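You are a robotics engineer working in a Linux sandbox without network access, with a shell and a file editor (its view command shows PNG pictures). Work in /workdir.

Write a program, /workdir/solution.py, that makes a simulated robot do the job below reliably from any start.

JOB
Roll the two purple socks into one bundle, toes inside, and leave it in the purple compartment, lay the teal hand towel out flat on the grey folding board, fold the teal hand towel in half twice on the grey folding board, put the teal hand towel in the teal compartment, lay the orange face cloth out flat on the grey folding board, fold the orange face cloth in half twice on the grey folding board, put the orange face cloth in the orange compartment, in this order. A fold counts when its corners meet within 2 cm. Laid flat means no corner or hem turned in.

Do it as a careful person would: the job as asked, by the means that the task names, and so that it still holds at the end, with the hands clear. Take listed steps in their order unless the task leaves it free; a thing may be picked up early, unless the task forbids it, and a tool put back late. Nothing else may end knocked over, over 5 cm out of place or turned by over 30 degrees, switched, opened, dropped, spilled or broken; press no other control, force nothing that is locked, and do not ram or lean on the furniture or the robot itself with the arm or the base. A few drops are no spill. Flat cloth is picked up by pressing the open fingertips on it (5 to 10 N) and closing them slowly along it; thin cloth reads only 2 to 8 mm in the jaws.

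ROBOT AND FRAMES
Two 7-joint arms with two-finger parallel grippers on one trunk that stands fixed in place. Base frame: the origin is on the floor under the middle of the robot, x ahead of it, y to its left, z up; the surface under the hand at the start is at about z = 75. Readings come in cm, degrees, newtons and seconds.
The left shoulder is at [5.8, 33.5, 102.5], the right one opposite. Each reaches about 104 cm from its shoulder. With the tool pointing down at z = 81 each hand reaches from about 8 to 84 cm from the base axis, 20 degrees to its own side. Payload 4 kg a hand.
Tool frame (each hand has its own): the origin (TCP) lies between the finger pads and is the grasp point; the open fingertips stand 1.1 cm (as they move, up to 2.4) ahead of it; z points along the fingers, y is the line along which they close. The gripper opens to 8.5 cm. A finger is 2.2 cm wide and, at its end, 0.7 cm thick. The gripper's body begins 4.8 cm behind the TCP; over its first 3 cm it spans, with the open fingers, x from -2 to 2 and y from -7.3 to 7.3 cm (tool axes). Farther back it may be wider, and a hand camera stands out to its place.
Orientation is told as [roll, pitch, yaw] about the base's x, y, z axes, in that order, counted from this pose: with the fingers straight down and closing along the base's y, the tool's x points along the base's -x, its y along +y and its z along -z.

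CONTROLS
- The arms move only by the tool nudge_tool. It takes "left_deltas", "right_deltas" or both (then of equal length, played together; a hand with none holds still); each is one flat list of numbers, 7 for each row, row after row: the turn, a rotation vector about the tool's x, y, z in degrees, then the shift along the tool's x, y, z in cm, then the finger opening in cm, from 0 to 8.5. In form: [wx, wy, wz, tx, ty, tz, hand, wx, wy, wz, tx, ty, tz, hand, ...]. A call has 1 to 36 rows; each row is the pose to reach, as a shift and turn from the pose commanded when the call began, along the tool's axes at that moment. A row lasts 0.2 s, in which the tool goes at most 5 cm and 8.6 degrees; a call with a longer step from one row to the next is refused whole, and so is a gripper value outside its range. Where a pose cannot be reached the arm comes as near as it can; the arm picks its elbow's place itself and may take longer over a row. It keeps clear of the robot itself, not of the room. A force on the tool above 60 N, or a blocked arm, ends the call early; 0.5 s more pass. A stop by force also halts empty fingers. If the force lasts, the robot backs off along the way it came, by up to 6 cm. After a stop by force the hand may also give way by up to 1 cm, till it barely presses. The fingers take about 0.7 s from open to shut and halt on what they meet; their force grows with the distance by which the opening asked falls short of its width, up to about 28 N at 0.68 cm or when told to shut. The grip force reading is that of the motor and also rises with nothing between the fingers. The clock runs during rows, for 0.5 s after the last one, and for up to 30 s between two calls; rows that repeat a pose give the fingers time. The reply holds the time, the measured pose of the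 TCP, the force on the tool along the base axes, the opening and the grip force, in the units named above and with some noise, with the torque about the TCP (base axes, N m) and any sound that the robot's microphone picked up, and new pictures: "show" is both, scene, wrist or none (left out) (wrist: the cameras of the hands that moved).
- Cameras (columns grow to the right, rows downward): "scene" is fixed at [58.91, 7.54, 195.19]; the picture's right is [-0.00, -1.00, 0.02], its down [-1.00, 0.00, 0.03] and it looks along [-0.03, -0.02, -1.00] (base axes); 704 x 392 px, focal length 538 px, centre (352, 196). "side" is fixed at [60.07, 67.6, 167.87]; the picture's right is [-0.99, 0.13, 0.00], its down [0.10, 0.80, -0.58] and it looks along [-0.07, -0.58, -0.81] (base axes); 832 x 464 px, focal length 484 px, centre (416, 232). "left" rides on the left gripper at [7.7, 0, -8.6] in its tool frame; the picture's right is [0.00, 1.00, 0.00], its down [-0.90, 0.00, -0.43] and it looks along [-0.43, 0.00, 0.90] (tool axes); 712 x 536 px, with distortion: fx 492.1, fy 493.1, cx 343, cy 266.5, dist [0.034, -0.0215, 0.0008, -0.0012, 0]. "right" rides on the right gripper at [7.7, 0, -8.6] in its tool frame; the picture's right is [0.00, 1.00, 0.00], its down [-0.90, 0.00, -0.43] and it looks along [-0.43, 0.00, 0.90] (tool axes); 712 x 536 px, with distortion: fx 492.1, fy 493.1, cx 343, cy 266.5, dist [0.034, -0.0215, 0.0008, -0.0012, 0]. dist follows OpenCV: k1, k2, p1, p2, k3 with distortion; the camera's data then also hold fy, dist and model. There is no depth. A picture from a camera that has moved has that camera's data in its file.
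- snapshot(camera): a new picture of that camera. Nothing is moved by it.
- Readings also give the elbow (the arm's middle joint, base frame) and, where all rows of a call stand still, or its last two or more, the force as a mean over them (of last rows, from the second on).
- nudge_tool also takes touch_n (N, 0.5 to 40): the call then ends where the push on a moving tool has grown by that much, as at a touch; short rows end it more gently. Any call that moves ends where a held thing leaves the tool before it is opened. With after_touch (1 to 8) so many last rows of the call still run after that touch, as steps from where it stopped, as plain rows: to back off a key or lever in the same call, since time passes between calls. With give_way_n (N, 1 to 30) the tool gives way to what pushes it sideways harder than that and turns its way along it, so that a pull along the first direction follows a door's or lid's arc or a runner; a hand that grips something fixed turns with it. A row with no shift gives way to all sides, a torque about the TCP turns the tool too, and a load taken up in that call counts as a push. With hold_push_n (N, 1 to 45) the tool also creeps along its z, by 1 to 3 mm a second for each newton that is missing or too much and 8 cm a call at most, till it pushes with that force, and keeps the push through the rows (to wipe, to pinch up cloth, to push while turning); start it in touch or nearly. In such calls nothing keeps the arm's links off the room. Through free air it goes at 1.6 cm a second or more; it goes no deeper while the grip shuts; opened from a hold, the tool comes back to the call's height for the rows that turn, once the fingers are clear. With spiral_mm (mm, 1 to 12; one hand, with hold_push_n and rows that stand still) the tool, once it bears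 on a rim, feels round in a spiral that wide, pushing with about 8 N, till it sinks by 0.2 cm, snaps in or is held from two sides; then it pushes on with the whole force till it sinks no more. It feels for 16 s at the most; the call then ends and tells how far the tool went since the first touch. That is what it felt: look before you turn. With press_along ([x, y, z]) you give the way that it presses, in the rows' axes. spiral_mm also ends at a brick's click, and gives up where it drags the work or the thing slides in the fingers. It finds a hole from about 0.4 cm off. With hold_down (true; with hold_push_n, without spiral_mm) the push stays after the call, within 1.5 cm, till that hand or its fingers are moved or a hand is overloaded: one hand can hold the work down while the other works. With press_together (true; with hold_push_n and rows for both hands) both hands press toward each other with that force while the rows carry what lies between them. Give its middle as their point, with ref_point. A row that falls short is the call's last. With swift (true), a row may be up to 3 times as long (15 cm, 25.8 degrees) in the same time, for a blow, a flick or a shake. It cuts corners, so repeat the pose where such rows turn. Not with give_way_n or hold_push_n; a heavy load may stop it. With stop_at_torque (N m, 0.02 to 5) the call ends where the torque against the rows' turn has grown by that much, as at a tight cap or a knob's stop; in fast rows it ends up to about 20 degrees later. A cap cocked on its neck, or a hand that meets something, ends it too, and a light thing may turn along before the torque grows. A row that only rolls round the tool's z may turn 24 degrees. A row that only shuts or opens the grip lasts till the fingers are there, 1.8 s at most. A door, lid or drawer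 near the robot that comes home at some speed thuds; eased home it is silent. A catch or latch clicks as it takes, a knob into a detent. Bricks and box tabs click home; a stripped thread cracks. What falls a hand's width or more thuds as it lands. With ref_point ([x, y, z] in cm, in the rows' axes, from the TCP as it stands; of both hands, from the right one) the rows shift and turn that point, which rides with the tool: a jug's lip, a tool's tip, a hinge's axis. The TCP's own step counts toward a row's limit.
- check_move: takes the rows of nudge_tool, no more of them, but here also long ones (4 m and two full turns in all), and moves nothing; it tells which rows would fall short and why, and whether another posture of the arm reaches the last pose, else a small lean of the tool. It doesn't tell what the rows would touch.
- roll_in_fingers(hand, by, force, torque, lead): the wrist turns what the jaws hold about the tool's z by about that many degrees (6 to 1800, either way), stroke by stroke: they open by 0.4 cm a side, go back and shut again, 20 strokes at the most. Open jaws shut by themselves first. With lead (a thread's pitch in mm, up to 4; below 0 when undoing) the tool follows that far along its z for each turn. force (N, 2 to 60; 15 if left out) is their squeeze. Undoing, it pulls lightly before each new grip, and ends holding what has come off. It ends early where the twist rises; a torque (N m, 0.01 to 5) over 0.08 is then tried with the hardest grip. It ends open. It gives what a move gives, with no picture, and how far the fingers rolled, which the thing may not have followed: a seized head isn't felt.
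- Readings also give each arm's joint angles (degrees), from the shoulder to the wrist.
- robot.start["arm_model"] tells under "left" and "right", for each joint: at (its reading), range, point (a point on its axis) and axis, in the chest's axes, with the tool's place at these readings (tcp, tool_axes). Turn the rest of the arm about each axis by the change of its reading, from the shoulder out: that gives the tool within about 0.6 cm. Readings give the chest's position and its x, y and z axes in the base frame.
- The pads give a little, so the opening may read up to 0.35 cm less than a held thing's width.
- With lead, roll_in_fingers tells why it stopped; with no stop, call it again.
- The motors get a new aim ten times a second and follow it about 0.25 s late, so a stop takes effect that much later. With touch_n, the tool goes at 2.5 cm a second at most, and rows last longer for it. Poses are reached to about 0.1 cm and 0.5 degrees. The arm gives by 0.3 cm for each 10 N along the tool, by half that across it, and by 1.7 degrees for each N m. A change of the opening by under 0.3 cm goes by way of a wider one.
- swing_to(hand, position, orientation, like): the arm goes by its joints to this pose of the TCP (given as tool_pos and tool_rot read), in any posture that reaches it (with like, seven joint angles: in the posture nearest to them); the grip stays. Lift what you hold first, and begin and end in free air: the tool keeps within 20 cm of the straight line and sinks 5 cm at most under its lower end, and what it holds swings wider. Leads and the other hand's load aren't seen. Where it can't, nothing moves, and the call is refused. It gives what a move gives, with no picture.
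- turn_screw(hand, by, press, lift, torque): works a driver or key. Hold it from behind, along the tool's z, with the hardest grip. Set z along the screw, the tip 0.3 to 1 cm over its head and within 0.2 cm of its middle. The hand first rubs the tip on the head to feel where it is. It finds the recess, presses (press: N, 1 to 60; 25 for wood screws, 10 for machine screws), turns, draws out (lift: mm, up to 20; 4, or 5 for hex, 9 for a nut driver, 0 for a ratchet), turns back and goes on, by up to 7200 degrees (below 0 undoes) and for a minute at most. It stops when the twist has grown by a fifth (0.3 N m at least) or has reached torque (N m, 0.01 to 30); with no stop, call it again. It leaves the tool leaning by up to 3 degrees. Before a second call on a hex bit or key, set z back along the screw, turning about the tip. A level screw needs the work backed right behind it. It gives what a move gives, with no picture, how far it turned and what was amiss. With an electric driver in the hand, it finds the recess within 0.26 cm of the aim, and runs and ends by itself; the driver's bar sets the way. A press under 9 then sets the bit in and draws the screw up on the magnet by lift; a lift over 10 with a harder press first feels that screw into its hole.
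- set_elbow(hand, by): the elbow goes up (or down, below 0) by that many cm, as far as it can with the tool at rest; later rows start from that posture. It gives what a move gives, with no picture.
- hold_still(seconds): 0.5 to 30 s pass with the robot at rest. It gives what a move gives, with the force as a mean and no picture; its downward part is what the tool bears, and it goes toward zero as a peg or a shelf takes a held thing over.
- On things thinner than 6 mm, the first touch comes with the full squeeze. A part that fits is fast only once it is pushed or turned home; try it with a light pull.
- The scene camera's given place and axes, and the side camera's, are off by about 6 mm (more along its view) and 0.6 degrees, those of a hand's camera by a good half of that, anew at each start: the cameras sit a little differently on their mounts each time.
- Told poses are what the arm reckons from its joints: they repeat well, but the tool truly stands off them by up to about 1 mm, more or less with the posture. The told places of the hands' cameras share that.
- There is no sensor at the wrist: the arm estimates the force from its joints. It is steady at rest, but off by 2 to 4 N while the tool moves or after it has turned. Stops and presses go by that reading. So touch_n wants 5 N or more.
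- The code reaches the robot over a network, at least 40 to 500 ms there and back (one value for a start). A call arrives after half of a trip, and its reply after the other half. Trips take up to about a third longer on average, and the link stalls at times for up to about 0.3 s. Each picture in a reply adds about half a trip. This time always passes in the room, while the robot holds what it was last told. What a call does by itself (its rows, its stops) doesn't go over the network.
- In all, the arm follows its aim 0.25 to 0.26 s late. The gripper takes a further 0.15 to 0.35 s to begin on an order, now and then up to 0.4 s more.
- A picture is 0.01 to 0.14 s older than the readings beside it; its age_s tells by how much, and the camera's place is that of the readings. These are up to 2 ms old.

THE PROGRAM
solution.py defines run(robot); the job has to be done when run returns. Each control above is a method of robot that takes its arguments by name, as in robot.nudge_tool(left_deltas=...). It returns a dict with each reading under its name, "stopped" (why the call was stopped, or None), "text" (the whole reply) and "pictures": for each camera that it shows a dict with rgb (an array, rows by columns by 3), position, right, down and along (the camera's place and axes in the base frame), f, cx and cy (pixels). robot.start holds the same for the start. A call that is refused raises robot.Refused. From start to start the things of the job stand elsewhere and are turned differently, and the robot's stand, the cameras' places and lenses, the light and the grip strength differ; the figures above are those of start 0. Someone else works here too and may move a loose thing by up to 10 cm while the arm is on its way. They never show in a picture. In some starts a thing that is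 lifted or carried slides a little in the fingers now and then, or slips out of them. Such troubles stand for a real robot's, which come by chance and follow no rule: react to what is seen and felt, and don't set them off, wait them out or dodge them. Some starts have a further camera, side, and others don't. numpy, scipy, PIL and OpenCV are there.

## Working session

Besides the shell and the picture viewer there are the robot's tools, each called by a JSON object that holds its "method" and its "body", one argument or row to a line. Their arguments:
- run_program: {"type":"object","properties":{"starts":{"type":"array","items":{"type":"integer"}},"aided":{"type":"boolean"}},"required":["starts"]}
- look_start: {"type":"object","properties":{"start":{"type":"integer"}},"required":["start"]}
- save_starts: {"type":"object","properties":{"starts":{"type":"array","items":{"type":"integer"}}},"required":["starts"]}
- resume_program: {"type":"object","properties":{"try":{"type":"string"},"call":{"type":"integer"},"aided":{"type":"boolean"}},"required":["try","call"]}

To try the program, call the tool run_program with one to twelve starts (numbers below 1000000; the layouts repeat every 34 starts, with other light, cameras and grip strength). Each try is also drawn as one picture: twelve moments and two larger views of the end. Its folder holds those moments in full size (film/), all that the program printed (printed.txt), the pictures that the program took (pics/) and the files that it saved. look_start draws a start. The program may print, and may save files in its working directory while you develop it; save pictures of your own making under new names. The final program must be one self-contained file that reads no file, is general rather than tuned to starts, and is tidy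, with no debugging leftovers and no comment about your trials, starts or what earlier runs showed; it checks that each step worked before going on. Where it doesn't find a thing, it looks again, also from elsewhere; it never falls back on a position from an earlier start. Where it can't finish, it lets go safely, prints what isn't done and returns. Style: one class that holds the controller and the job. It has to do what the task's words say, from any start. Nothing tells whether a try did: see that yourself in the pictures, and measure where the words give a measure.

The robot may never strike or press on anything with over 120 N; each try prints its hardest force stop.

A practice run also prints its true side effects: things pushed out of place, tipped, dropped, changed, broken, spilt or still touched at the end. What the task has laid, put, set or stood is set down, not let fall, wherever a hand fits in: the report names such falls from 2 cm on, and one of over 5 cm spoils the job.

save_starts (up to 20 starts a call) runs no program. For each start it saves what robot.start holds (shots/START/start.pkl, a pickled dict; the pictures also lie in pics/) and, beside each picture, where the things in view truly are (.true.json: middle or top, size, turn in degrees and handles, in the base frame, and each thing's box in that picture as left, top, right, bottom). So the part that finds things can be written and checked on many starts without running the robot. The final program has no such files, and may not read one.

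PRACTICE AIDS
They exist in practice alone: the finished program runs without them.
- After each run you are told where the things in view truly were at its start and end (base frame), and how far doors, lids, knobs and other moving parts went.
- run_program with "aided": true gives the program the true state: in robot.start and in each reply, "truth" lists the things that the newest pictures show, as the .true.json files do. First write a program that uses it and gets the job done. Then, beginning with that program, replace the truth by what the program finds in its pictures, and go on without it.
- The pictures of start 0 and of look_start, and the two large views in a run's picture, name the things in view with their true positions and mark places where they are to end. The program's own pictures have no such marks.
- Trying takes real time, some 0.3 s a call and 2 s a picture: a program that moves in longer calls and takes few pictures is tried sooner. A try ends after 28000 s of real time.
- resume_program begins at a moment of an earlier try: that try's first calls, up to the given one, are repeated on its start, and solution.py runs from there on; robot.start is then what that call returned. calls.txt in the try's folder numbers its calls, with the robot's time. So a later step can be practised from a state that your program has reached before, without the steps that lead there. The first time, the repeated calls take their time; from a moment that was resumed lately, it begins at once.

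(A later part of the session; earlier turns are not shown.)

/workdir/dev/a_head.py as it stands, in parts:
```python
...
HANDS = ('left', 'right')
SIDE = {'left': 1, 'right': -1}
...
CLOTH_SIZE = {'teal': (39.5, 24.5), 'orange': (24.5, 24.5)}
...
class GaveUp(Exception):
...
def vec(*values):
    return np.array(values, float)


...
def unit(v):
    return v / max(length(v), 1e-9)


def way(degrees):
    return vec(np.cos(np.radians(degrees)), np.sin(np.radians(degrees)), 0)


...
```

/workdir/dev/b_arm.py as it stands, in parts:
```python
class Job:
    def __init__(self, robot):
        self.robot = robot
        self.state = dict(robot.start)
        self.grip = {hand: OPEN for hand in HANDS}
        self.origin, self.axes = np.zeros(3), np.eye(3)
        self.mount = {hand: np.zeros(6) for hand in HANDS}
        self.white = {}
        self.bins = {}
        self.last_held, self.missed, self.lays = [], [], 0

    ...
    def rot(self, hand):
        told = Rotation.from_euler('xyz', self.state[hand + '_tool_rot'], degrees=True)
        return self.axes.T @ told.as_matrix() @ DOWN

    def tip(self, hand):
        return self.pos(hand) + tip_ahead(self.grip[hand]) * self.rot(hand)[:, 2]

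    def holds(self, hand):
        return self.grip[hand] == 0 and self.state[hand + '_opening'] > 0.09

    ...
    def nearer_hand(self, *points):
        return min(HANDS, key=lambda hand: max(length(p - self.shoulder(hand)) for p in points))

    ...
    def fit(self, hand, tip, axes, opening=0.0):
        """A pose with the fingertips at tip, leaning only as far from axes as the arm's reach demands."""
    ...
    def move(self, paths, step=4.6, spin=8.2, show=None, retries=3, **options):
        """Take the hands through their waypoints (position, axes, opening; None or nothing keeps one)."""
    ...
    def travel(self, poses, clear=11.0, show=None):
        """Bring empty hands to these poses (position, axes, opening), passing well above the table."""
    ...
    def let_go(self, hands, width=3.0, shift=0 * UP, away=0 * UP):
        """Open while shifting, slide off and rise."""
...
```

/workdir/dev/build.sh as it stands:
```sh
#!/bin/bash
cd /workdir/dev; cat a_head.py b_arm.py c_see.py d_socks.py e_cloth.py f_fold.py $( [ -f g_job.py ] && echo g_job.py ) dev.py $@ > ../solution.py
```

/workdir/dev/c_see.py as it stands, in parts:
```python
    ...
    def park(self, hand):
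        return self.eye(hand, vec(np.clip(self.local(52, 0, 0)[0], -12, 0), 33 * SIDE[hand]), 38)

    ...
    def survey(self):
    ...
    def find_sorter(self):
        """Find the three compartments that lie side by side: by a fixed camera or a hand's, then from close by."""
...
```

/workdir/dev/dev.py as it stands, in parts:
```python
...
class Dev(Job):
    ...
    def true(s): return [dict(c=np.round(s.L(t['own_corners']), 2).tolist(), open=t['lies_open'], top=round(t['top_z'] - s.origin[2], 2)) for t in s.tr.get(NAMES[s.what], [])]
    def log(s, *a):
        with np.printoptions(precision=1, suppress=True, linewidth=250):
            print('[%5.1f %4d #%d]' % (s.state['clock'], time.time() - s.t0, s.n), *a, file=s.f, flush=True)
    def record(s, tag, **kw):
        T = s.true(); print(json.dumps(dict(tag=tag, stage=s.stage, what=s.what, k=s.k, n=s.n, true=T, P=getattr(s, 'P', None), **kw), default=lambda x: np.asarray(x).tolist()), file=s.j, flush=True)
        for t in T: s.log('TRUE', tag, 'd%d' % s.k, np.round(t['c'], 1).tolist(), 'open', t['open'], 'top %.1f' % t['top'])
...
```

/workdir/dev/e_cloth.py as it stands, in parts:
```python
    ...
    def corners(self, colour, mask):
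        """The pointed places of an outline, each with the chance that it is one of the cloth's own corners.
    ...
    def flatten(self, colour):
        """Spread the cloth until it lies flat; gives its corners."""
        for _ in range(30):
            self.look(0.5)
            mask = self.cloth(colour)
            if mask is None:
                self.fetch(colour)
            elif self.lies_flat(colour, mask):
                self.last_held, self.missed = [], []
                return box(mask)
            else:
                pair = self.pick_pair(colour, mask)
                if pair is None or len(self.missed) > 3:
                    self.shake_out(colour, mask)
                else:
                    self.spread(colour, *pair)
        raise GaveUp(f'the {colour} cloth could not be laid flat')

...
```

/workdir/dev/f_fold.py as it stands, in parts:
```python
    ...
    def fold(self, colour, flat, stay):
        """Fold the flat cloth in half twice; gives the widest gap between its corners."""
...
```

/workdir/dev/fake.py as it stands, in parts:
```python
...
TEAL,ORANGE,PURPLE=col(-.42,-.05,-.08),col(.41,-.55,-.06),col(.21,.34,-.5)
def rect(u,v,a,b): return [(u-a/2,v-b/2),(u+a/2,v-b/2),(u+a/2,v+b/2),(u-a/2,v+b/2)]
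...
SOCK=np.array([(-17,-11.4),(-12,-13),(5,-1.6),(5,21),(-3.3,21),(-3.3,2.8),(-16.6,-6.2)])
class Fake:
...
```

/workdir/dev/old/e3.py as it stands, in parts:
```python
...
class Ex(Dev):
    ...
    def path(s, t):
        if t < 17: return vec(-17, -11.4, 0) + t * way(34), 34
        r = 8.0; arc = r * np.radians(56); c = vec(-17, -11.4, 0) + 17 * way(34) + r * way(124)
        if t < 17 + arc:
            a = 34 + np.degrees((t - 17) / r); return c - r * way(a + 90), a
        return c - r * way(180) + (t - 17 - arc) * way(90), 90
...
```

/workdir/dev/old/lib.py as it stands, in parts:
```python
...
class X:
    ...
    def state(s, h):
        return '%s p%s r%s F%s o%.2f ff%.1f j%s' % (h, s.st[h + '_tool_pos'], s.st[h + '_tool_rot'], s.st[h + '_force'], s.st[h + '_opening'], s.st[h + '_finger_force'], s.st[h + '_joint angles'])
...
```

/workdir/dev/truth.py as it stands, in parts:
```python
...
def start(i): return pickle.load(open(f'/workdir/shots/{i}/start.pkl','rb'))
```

```bash
cd /workdir/dev; cat > g_job.py <<'E'

    # The job

    def put_socks_away(self):
        self.stow_socks(*self.roll_socks(*self.stack_socks()))

    def put_cloth_away(self, colour):
        stay = HANDS.index(self.nearer_hand(self.bins[colour].mean(0)))
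        for tries_left in range(3, -1, -1):
            gap = self.fold(colour, self.flatten(colour), stay)
            if gap < (self.P['accept'] if tries_left else 4) and self.stow_cloth(colour, stay):
                return
        raise GaveUp(f'the {colour} cloth could not be folded and put in its compartment')

    def clear_hands(self):
        """Set down on the board whatever is held and take both hands out of the way."""
        holding = [h for h in HANDS if self.holds(h)]
        if holding:
            self.move({h: [self.fit(h, vec(-4, 10 * SIDE[h], z), self.rot(h)) for z in (max(self.tip(h)[2], 10), 2)] for h in holding})
            self.let_go(holding, 6.0)
        self.travel({h: self.park(h) for h in HANDS})

    def run(self):
        left = ['the purple socks', 'the teal hand towel', 'the orange face cloth']
        try:
            self.survey()
            self.find_sorter()
            self.put_socks_away()
            left.pop(0)
            for colour in CLOTH_SIZE:
                self.put_cloth_away(colour)
                left.pop(0)
        except (GaveUp, self.robot.Refused) as trouble:
            print(f'Stopped: {trouble}. Not done: {", ".join(left)}.')
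        if self.bins:
            self.clear_hands()
E
cat > e8.py <<'E'
def true_corners(s): return np.array(s.true()[0]['c'])
def spreadof(c): return np.linalg.norm(c[:, None, :2] - c[None, :, :2], axis=-1).max()
def draw(rng):
    c = lambda *a: a[rng.integers(len(a))]
    d = c(3.0, 3.6)
    return dict(lead=c(.5, 1.0), second=dict(depth=d, cant=8, short=round(d - c(1.4, 2.0), 1), aside=c(2.2, 3.5, 5.5)), push=c(2, 3), spot=c(2, 3),
                stow=dict(depth=c(2.4, 3.2), width=8.5, push=5, open=c(5.5, 4)), accept=4)
class Full(Dev):
    def stack_socks(s): s.stage = 'stack'; return super().stack_socks()
    def roll_socks(s, *a): s.stage = 'roll'; return super().roll_socks(*a)
    def stow_socks(s, *a): s.stage = 'sstow'; return super().stow_socks(*a)
    def put_cloth_away(s, colour): s.what = colour; s.log('CLOTH', colour); super().put_cloth_away(colour); s.log('DONE', colour)
    def fetch(s, colour): s.stage = 'fetch'; super().fetch(colour); s.stage = 'flat'
    def flatten(s, colour):
        s.stage = 'flat'; s.P = draw(s.rng); K = super().flatten(colour); s.log('FLAT', colour, 'P', s.P)
        if s.true(): c0 = true_corners(s); s.order = [int(np.argmin(np.linalg.norm(c0 - k, axis=1))) for k in K]
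        return K
    def fold_first(s, *a): s.stage = 'f1'; return super().fold_first(*a)
    def fold_second(s, *a): s.stage = 'f2'; return super().fold_second(*a)
    def stroke(s, strokes, z): s.record('stroke', strokes=strokes); s.log('STROKE', {h: np.round(x[1][:2], 1).tolist() for h, x in strokes.items()}); super().stroke(strokes, z)
    def stow_cloth(s, colour, stay):
        s.stage = 'stow'; ok = super().stow_cloth(colour, stay)
        if s.true(): c = true_corners(s)[s.order][[1, 2, 3, 0]]; s.log('STOWERR', ok, (c[1:] - c[0])[:, :2].ravel(), 'spread %.2f' % spreadof(c), 'at', c[0])
        return ok
    def call(s, name, **args):
        if s.state['clock'] > 1500: raise GaveUp('practice time limit')
        return super().call(name, **args)
def run(robot):
    s = Full(robot); s.rng = np.random.default_rng(int(abs(robot.start['pictures']['scene']['position'][1]) * 100))
    try: s.run(); s.log('END')
    except Exception: s.log(traceback.format_exc())
E
cat > t_fake.py <<'E'
import sys,os; sys.path.insert(0,'/workdir/dev'); sys.path.insert(0,'/workdir')
os.makedirs('/tmp/t',exist_ok=True); os.chdir('/tmp/t')
from fake import *; import solution as S
r=Fake(int(sys.argv[1])); TRAY=[(TEAL,rect(8,35,16,16)),(ORANGE,rect(-8,35,16,16))]; r.polys=TRAY+[(PURPLE,SOCK),(PURPLE,SOCK+(12.8,-6))]
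s=S.Full(r); s.rng=np.random.default_rng(0)
def after(name,polys):
    f=getattr(s,name); polys=list(polys)
    def g(*a,**k):
        x=f(*a,**k)
        if polys: r.polys=polys.pop(0)
        return x
    setattr(s,name,g)
seq=[TRAY+[(PURPLE,SOCK)],TRAY+[(PURPLE,rect(-8,-4,9,7))],TRAY]
seq+=[[TRAY[1],(TEAL,p)] for p in ([(-5,18),(-9,-10),(0,-19),(8,-12)],[(-15,-16),(-15,19),(10,19),(10,-18)],rect(-3,0,24.5,39.5),rect(-9,0,12.5,39.5),rect(-9,-10,12.5,20),rect(7,-42,12.5,20))]
seq+=[[(ORANGE,p)] for p in ([(-5,13),(-9,-10),(0,-12),(8,-5)],rect(-3,0,24.5,24.5),rect(-9,0,12.5,24.5),rect(-9,-6,12.5,12.5),rect(-9,-33,12.5,12.5))]
after('let_go',seq)
s.run(); print(s.state['clock'])
E
./build.sh e8.py; time python3 t_fake.py 0; grep -v ' \. ' /tmp/t/log.txt | grep -v TRUE | cut -c1-170 | tail -50
```

```text
Stopped: the socks could not be rolled up. Not done: the purple socks, the teal hand towel, the orange face cloth.
72.0
[ 16.2    4 #7] SURVEY score 1.24 fit [0.41, -0.02, -0.09, 18.48, 21.13, 0.09, -0.09, -0.69, -0.08, -0.12, 0.07, -0.12, -0.1, -0.84, -0.1, 0.16, 0.11] rms 0.006 475
[ 16.2    4 #7] BOARD ERR [0.09, -0.18, 0.1] 0.09
[ 20.6    5 #10] BIN purple [ -9.9 -49. ] [-18.2 -41.7 -18.1 -56.3  -1.7 -56.2  -1.7 -41.7]
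[ 20.6    5 #10] BIN teal [  7.7 -40.3] [ -0.8 -24.5  -0.8 -56.1  16.2 -56.1  16.2 -24.5]
[ 20.6    5 #10] BIN orange [ -9.9 -32.8] [-18.2 -24.5 -18.2 -41.1  -1.7 -41.1  -1.6 -24.5]
real	0m11.028s
user	0m7.382s
sys	0m0.777s
```

```bash
cd /workdir/dev; sed -i 's/rect(-8,-4,9,7)/rect(-8,-4,6,5)/' t_fake.py; time python3 t_fake.py 0; grep -v ' \. ' /tmp/t/log.txt | grep -v TRUE | cut -c1-170 | tail -50
```

```text
[ 16.2    1 #7] SURVEY score 1.24 fit [0.41, -0.02, -0.09, 18.48, 21.13, 0.09, -0.09, -0.69, -0.08, -0.12, 0.07, -0.12, -0.1, -0.84, -0.1, 0.16, 0.11] rms 0.006 475
[ 16.2    1 #7] BOARD ERR [0.09, -0.18, 0.1] 0.09
[ 20.6    2 #10] BIN purple [ -9.9 -49. ] [-18.2 -41.7 -18.1 -56.3  -1.7 -56.2  -1.7 -41.7]
[ 20.6    2 #10] BIN teal [  7.7 -40.3] [ -0.8 -24.5  -0.8 -56.1  16.2 -56.1  16.2 -24.5]
[ 20.6    2 #10] BIN orange [ -9.9 -32.8] [-18.2 -24.5 -18.2 -41.1  -1.7 -41.1  -1.6 -24.5]
[ 73.6    4 #31] CLOTH teal
[101.6    5 #41] NOTE sides [36.8 10.8 32.4  0.5] 314.71000000000004 [ 39.6  93.8 105.4  35.6] [ -5.4  17.5  -0.2 -18.9   8.1 -12.   -5.   17.7]
[101.6    5 #41] pair [  8.  -11.8] 0.42 False [-5.1 17.6] 0.94 True False
[116.0    5 #47] NOTE span 30.557478394404654
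[125.0    6 #50] NOTE sides [34.9 25.4 37.  25.2] 911.3300000000002 [89.2 94.3 86.5 88.8] [-15.2  19.  -15.2 -15.9  10.  -18.   10.   19. ]
[125.0    6 #50] pair [  9.9 -17.9] 0.83 False [ 9.9 18.8] 0.78 False True
[137.6    6 #56] NOTE span 33.09330926551066
[146.4    6 #59] NOTE sides [39.7 24.6 39.6 24.6] 978.5800000000002 [89.2 89.2 89.2 89.2] [-15.4  19.8 -15.4 -19.8   9.2 -19.8   9.1  19.8]
[146.4    6 #59] FLAT teal P {'lead': 1.0, 'second': {'depth': 3.6, 'cant': 8, 'short': 1.6, 'aside': 2.2}, 'push': 2, 'spot': 2, 'stow': {'depth': 2.4, 'width': 8.5, 'puTraceback (most recent call last):
  File "/workdir/dev/t_fake.py", line 17, in <module>
    s.run(); print(s.state['clock'])
    ~~~~~^^
  File "/workdir/solution.py", line 1143, in run
    self.put_cloth_away(colour)
    ~~~~~~~~~~~~~~~~~~~^^^^^^^^
  File "/workdir/solution.py", line 1231, in put_cloth_away
    def put_cloth_away(s, colour): s.what = colour; s.log('CLOTH', colour); super().put_cloth_away(colour); s.log('DONE', colour)
                                                                            ~~~~~~~~~~~~~~~~~~~~~~^^^^^^^^
  File "/workdir/solution.py", line 1122, in put_cloth_away
    gap = self.fold(colour, self.flatten(colour), stay)
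  File "/workdir/solution.py", line 1058, in fold
    lead = self.P['lead'] * facing(flat, stay)[1]
                            ^^^^^^
NameError: name 'facing' is not defined

real	0m7.586s
user	0m7.212s
sys	0m0.717s
```

```bash
cd /workdir/dev; head -3 b_arm.py; python3 - <<'E'
s=open('a_head.py').read().rstrip('\n')+'''


def facing(corners, k):
    """The two directions in which an oblong's near corner k faces: toward the robot and to the side."""
    return np.array([unit(corners[:2].sum(0) - corners[2:].sum(0)), unit(corners[[k, 3 - k]].sum(0) - corners[[1 - k, 2 + k]].sum(0))])


def widest(points):
    return float(np.linalg.norm(points[:, None] - points, axis=-1).max())


'''
open('a_head.py','w').write(s)
s=open('b_arm.py').read().replace("self.last_held, self.missed, self.lays = [], [], 0","self.last_held, self.missed = [], []"); open('b_arm.py','w').write(s)
E
./build.sh e8.py; time python3 t_fake.py 0; grep -v ' \. ' /tmp/t/log.txt | grep -v TRUE | cut -c1-170 | tail -22
```

```text
class Job:
    def __init__(self, robot):
385.2
[305.8   13 #125] F1ERR [0. 0.] [0. 0.] true [-7.3 26.3 -7.3 26.3 -7.3 26.3 -7.3 26.3]
[305.8   13 #125] STROKE {'left': [0.1, -1.1], 'right': [0.1, -1.0]}
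[315.0   14 #130] NOTE first [-15.3  12.1 -15.4  12.2 -15.3 -12.1 -15.4 -12.2] 0.11807658082813809
[315.0   14 #130] F1ERR [0. 0.] [0. 0.] true [-7.3 26.3 -7.3 26.3 -7.3 26.3 -7.3 26.3]
[315.0   14 #130] STROKE {'left': [0.1, -1.1], 'right': [0.1, -1.0]}
[324.2   14 #135] NOTE first [-15.3  12.1 -15.4  12.2 -15.3 -12.1 -15.4 -12.2] 0.11807658082813809
[324.2   14 #135] F1ERR [0. 0.] [0. 0.] true [-7.3 26.3 -7.3 26.3 -7.3 26.3 -7.3 26.3]
[324.2   14 #135] STROKE {'left': [0.1, -1.1], 'right': [0.1, -1.0]}
[333.4   15 #140] NOTE first [-15.3  12.1 -15.4  12.2 -15.3 -12.1 -15.4 -12.2] 0.11807658082813809
[333.4   15 #140] F1ERR [0. 0.] [0. 0.] true [-7.3 26.3 -7.3 26.3 -7.3 26.3 -7.3 26.3]
[333.4   15 #140] STROKE {'left': [0.1, -1.1], 'right': [0.1, -1.0]}
[342.6   16 #145] NOTE first [-15.3  12.1 -15.4  12.2 -15.3 -12.1 -15.4 -12.2] 0.11807658082813809
[342.6   16 #145] F1ERR [0. 0.] [0. 0.] true [-7.3 26.3 -7.3 26.3 -7.3 26.3 -7.3 26.3]
[352.4   16 #149] NOTE pinched
[356.2   16 #150] NOTE put
[361.0   16 #152] NOTE second [-15.3 -12.1 -15.3 -12.1 -14.9 -12.1 -15.3 -12.2] 0.43641125864939584 [-0. -0.  0.]
[361.0   16 #152] F2ERR [0. 0. 0. 0. 0. 0.] spread 0.00 true [-7.3 26.3 -7.3 26.3 -7.3 26.3 -7.3 26.3]
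[368.2   17 #155] NOTE pinched
[371.6   17 #156] NOTE hanging
[379.0   17 #158] NOTE put
[383.4   17 #160] STOWERR True [0. 0. 0. 0. 0. 0.] spread 0.00 at [-7.3 26.3 -0.4]
[383.4   17 #160] DONE orange
real	0m18.243s
user	0m17.676s
sys	0m1.618s
```

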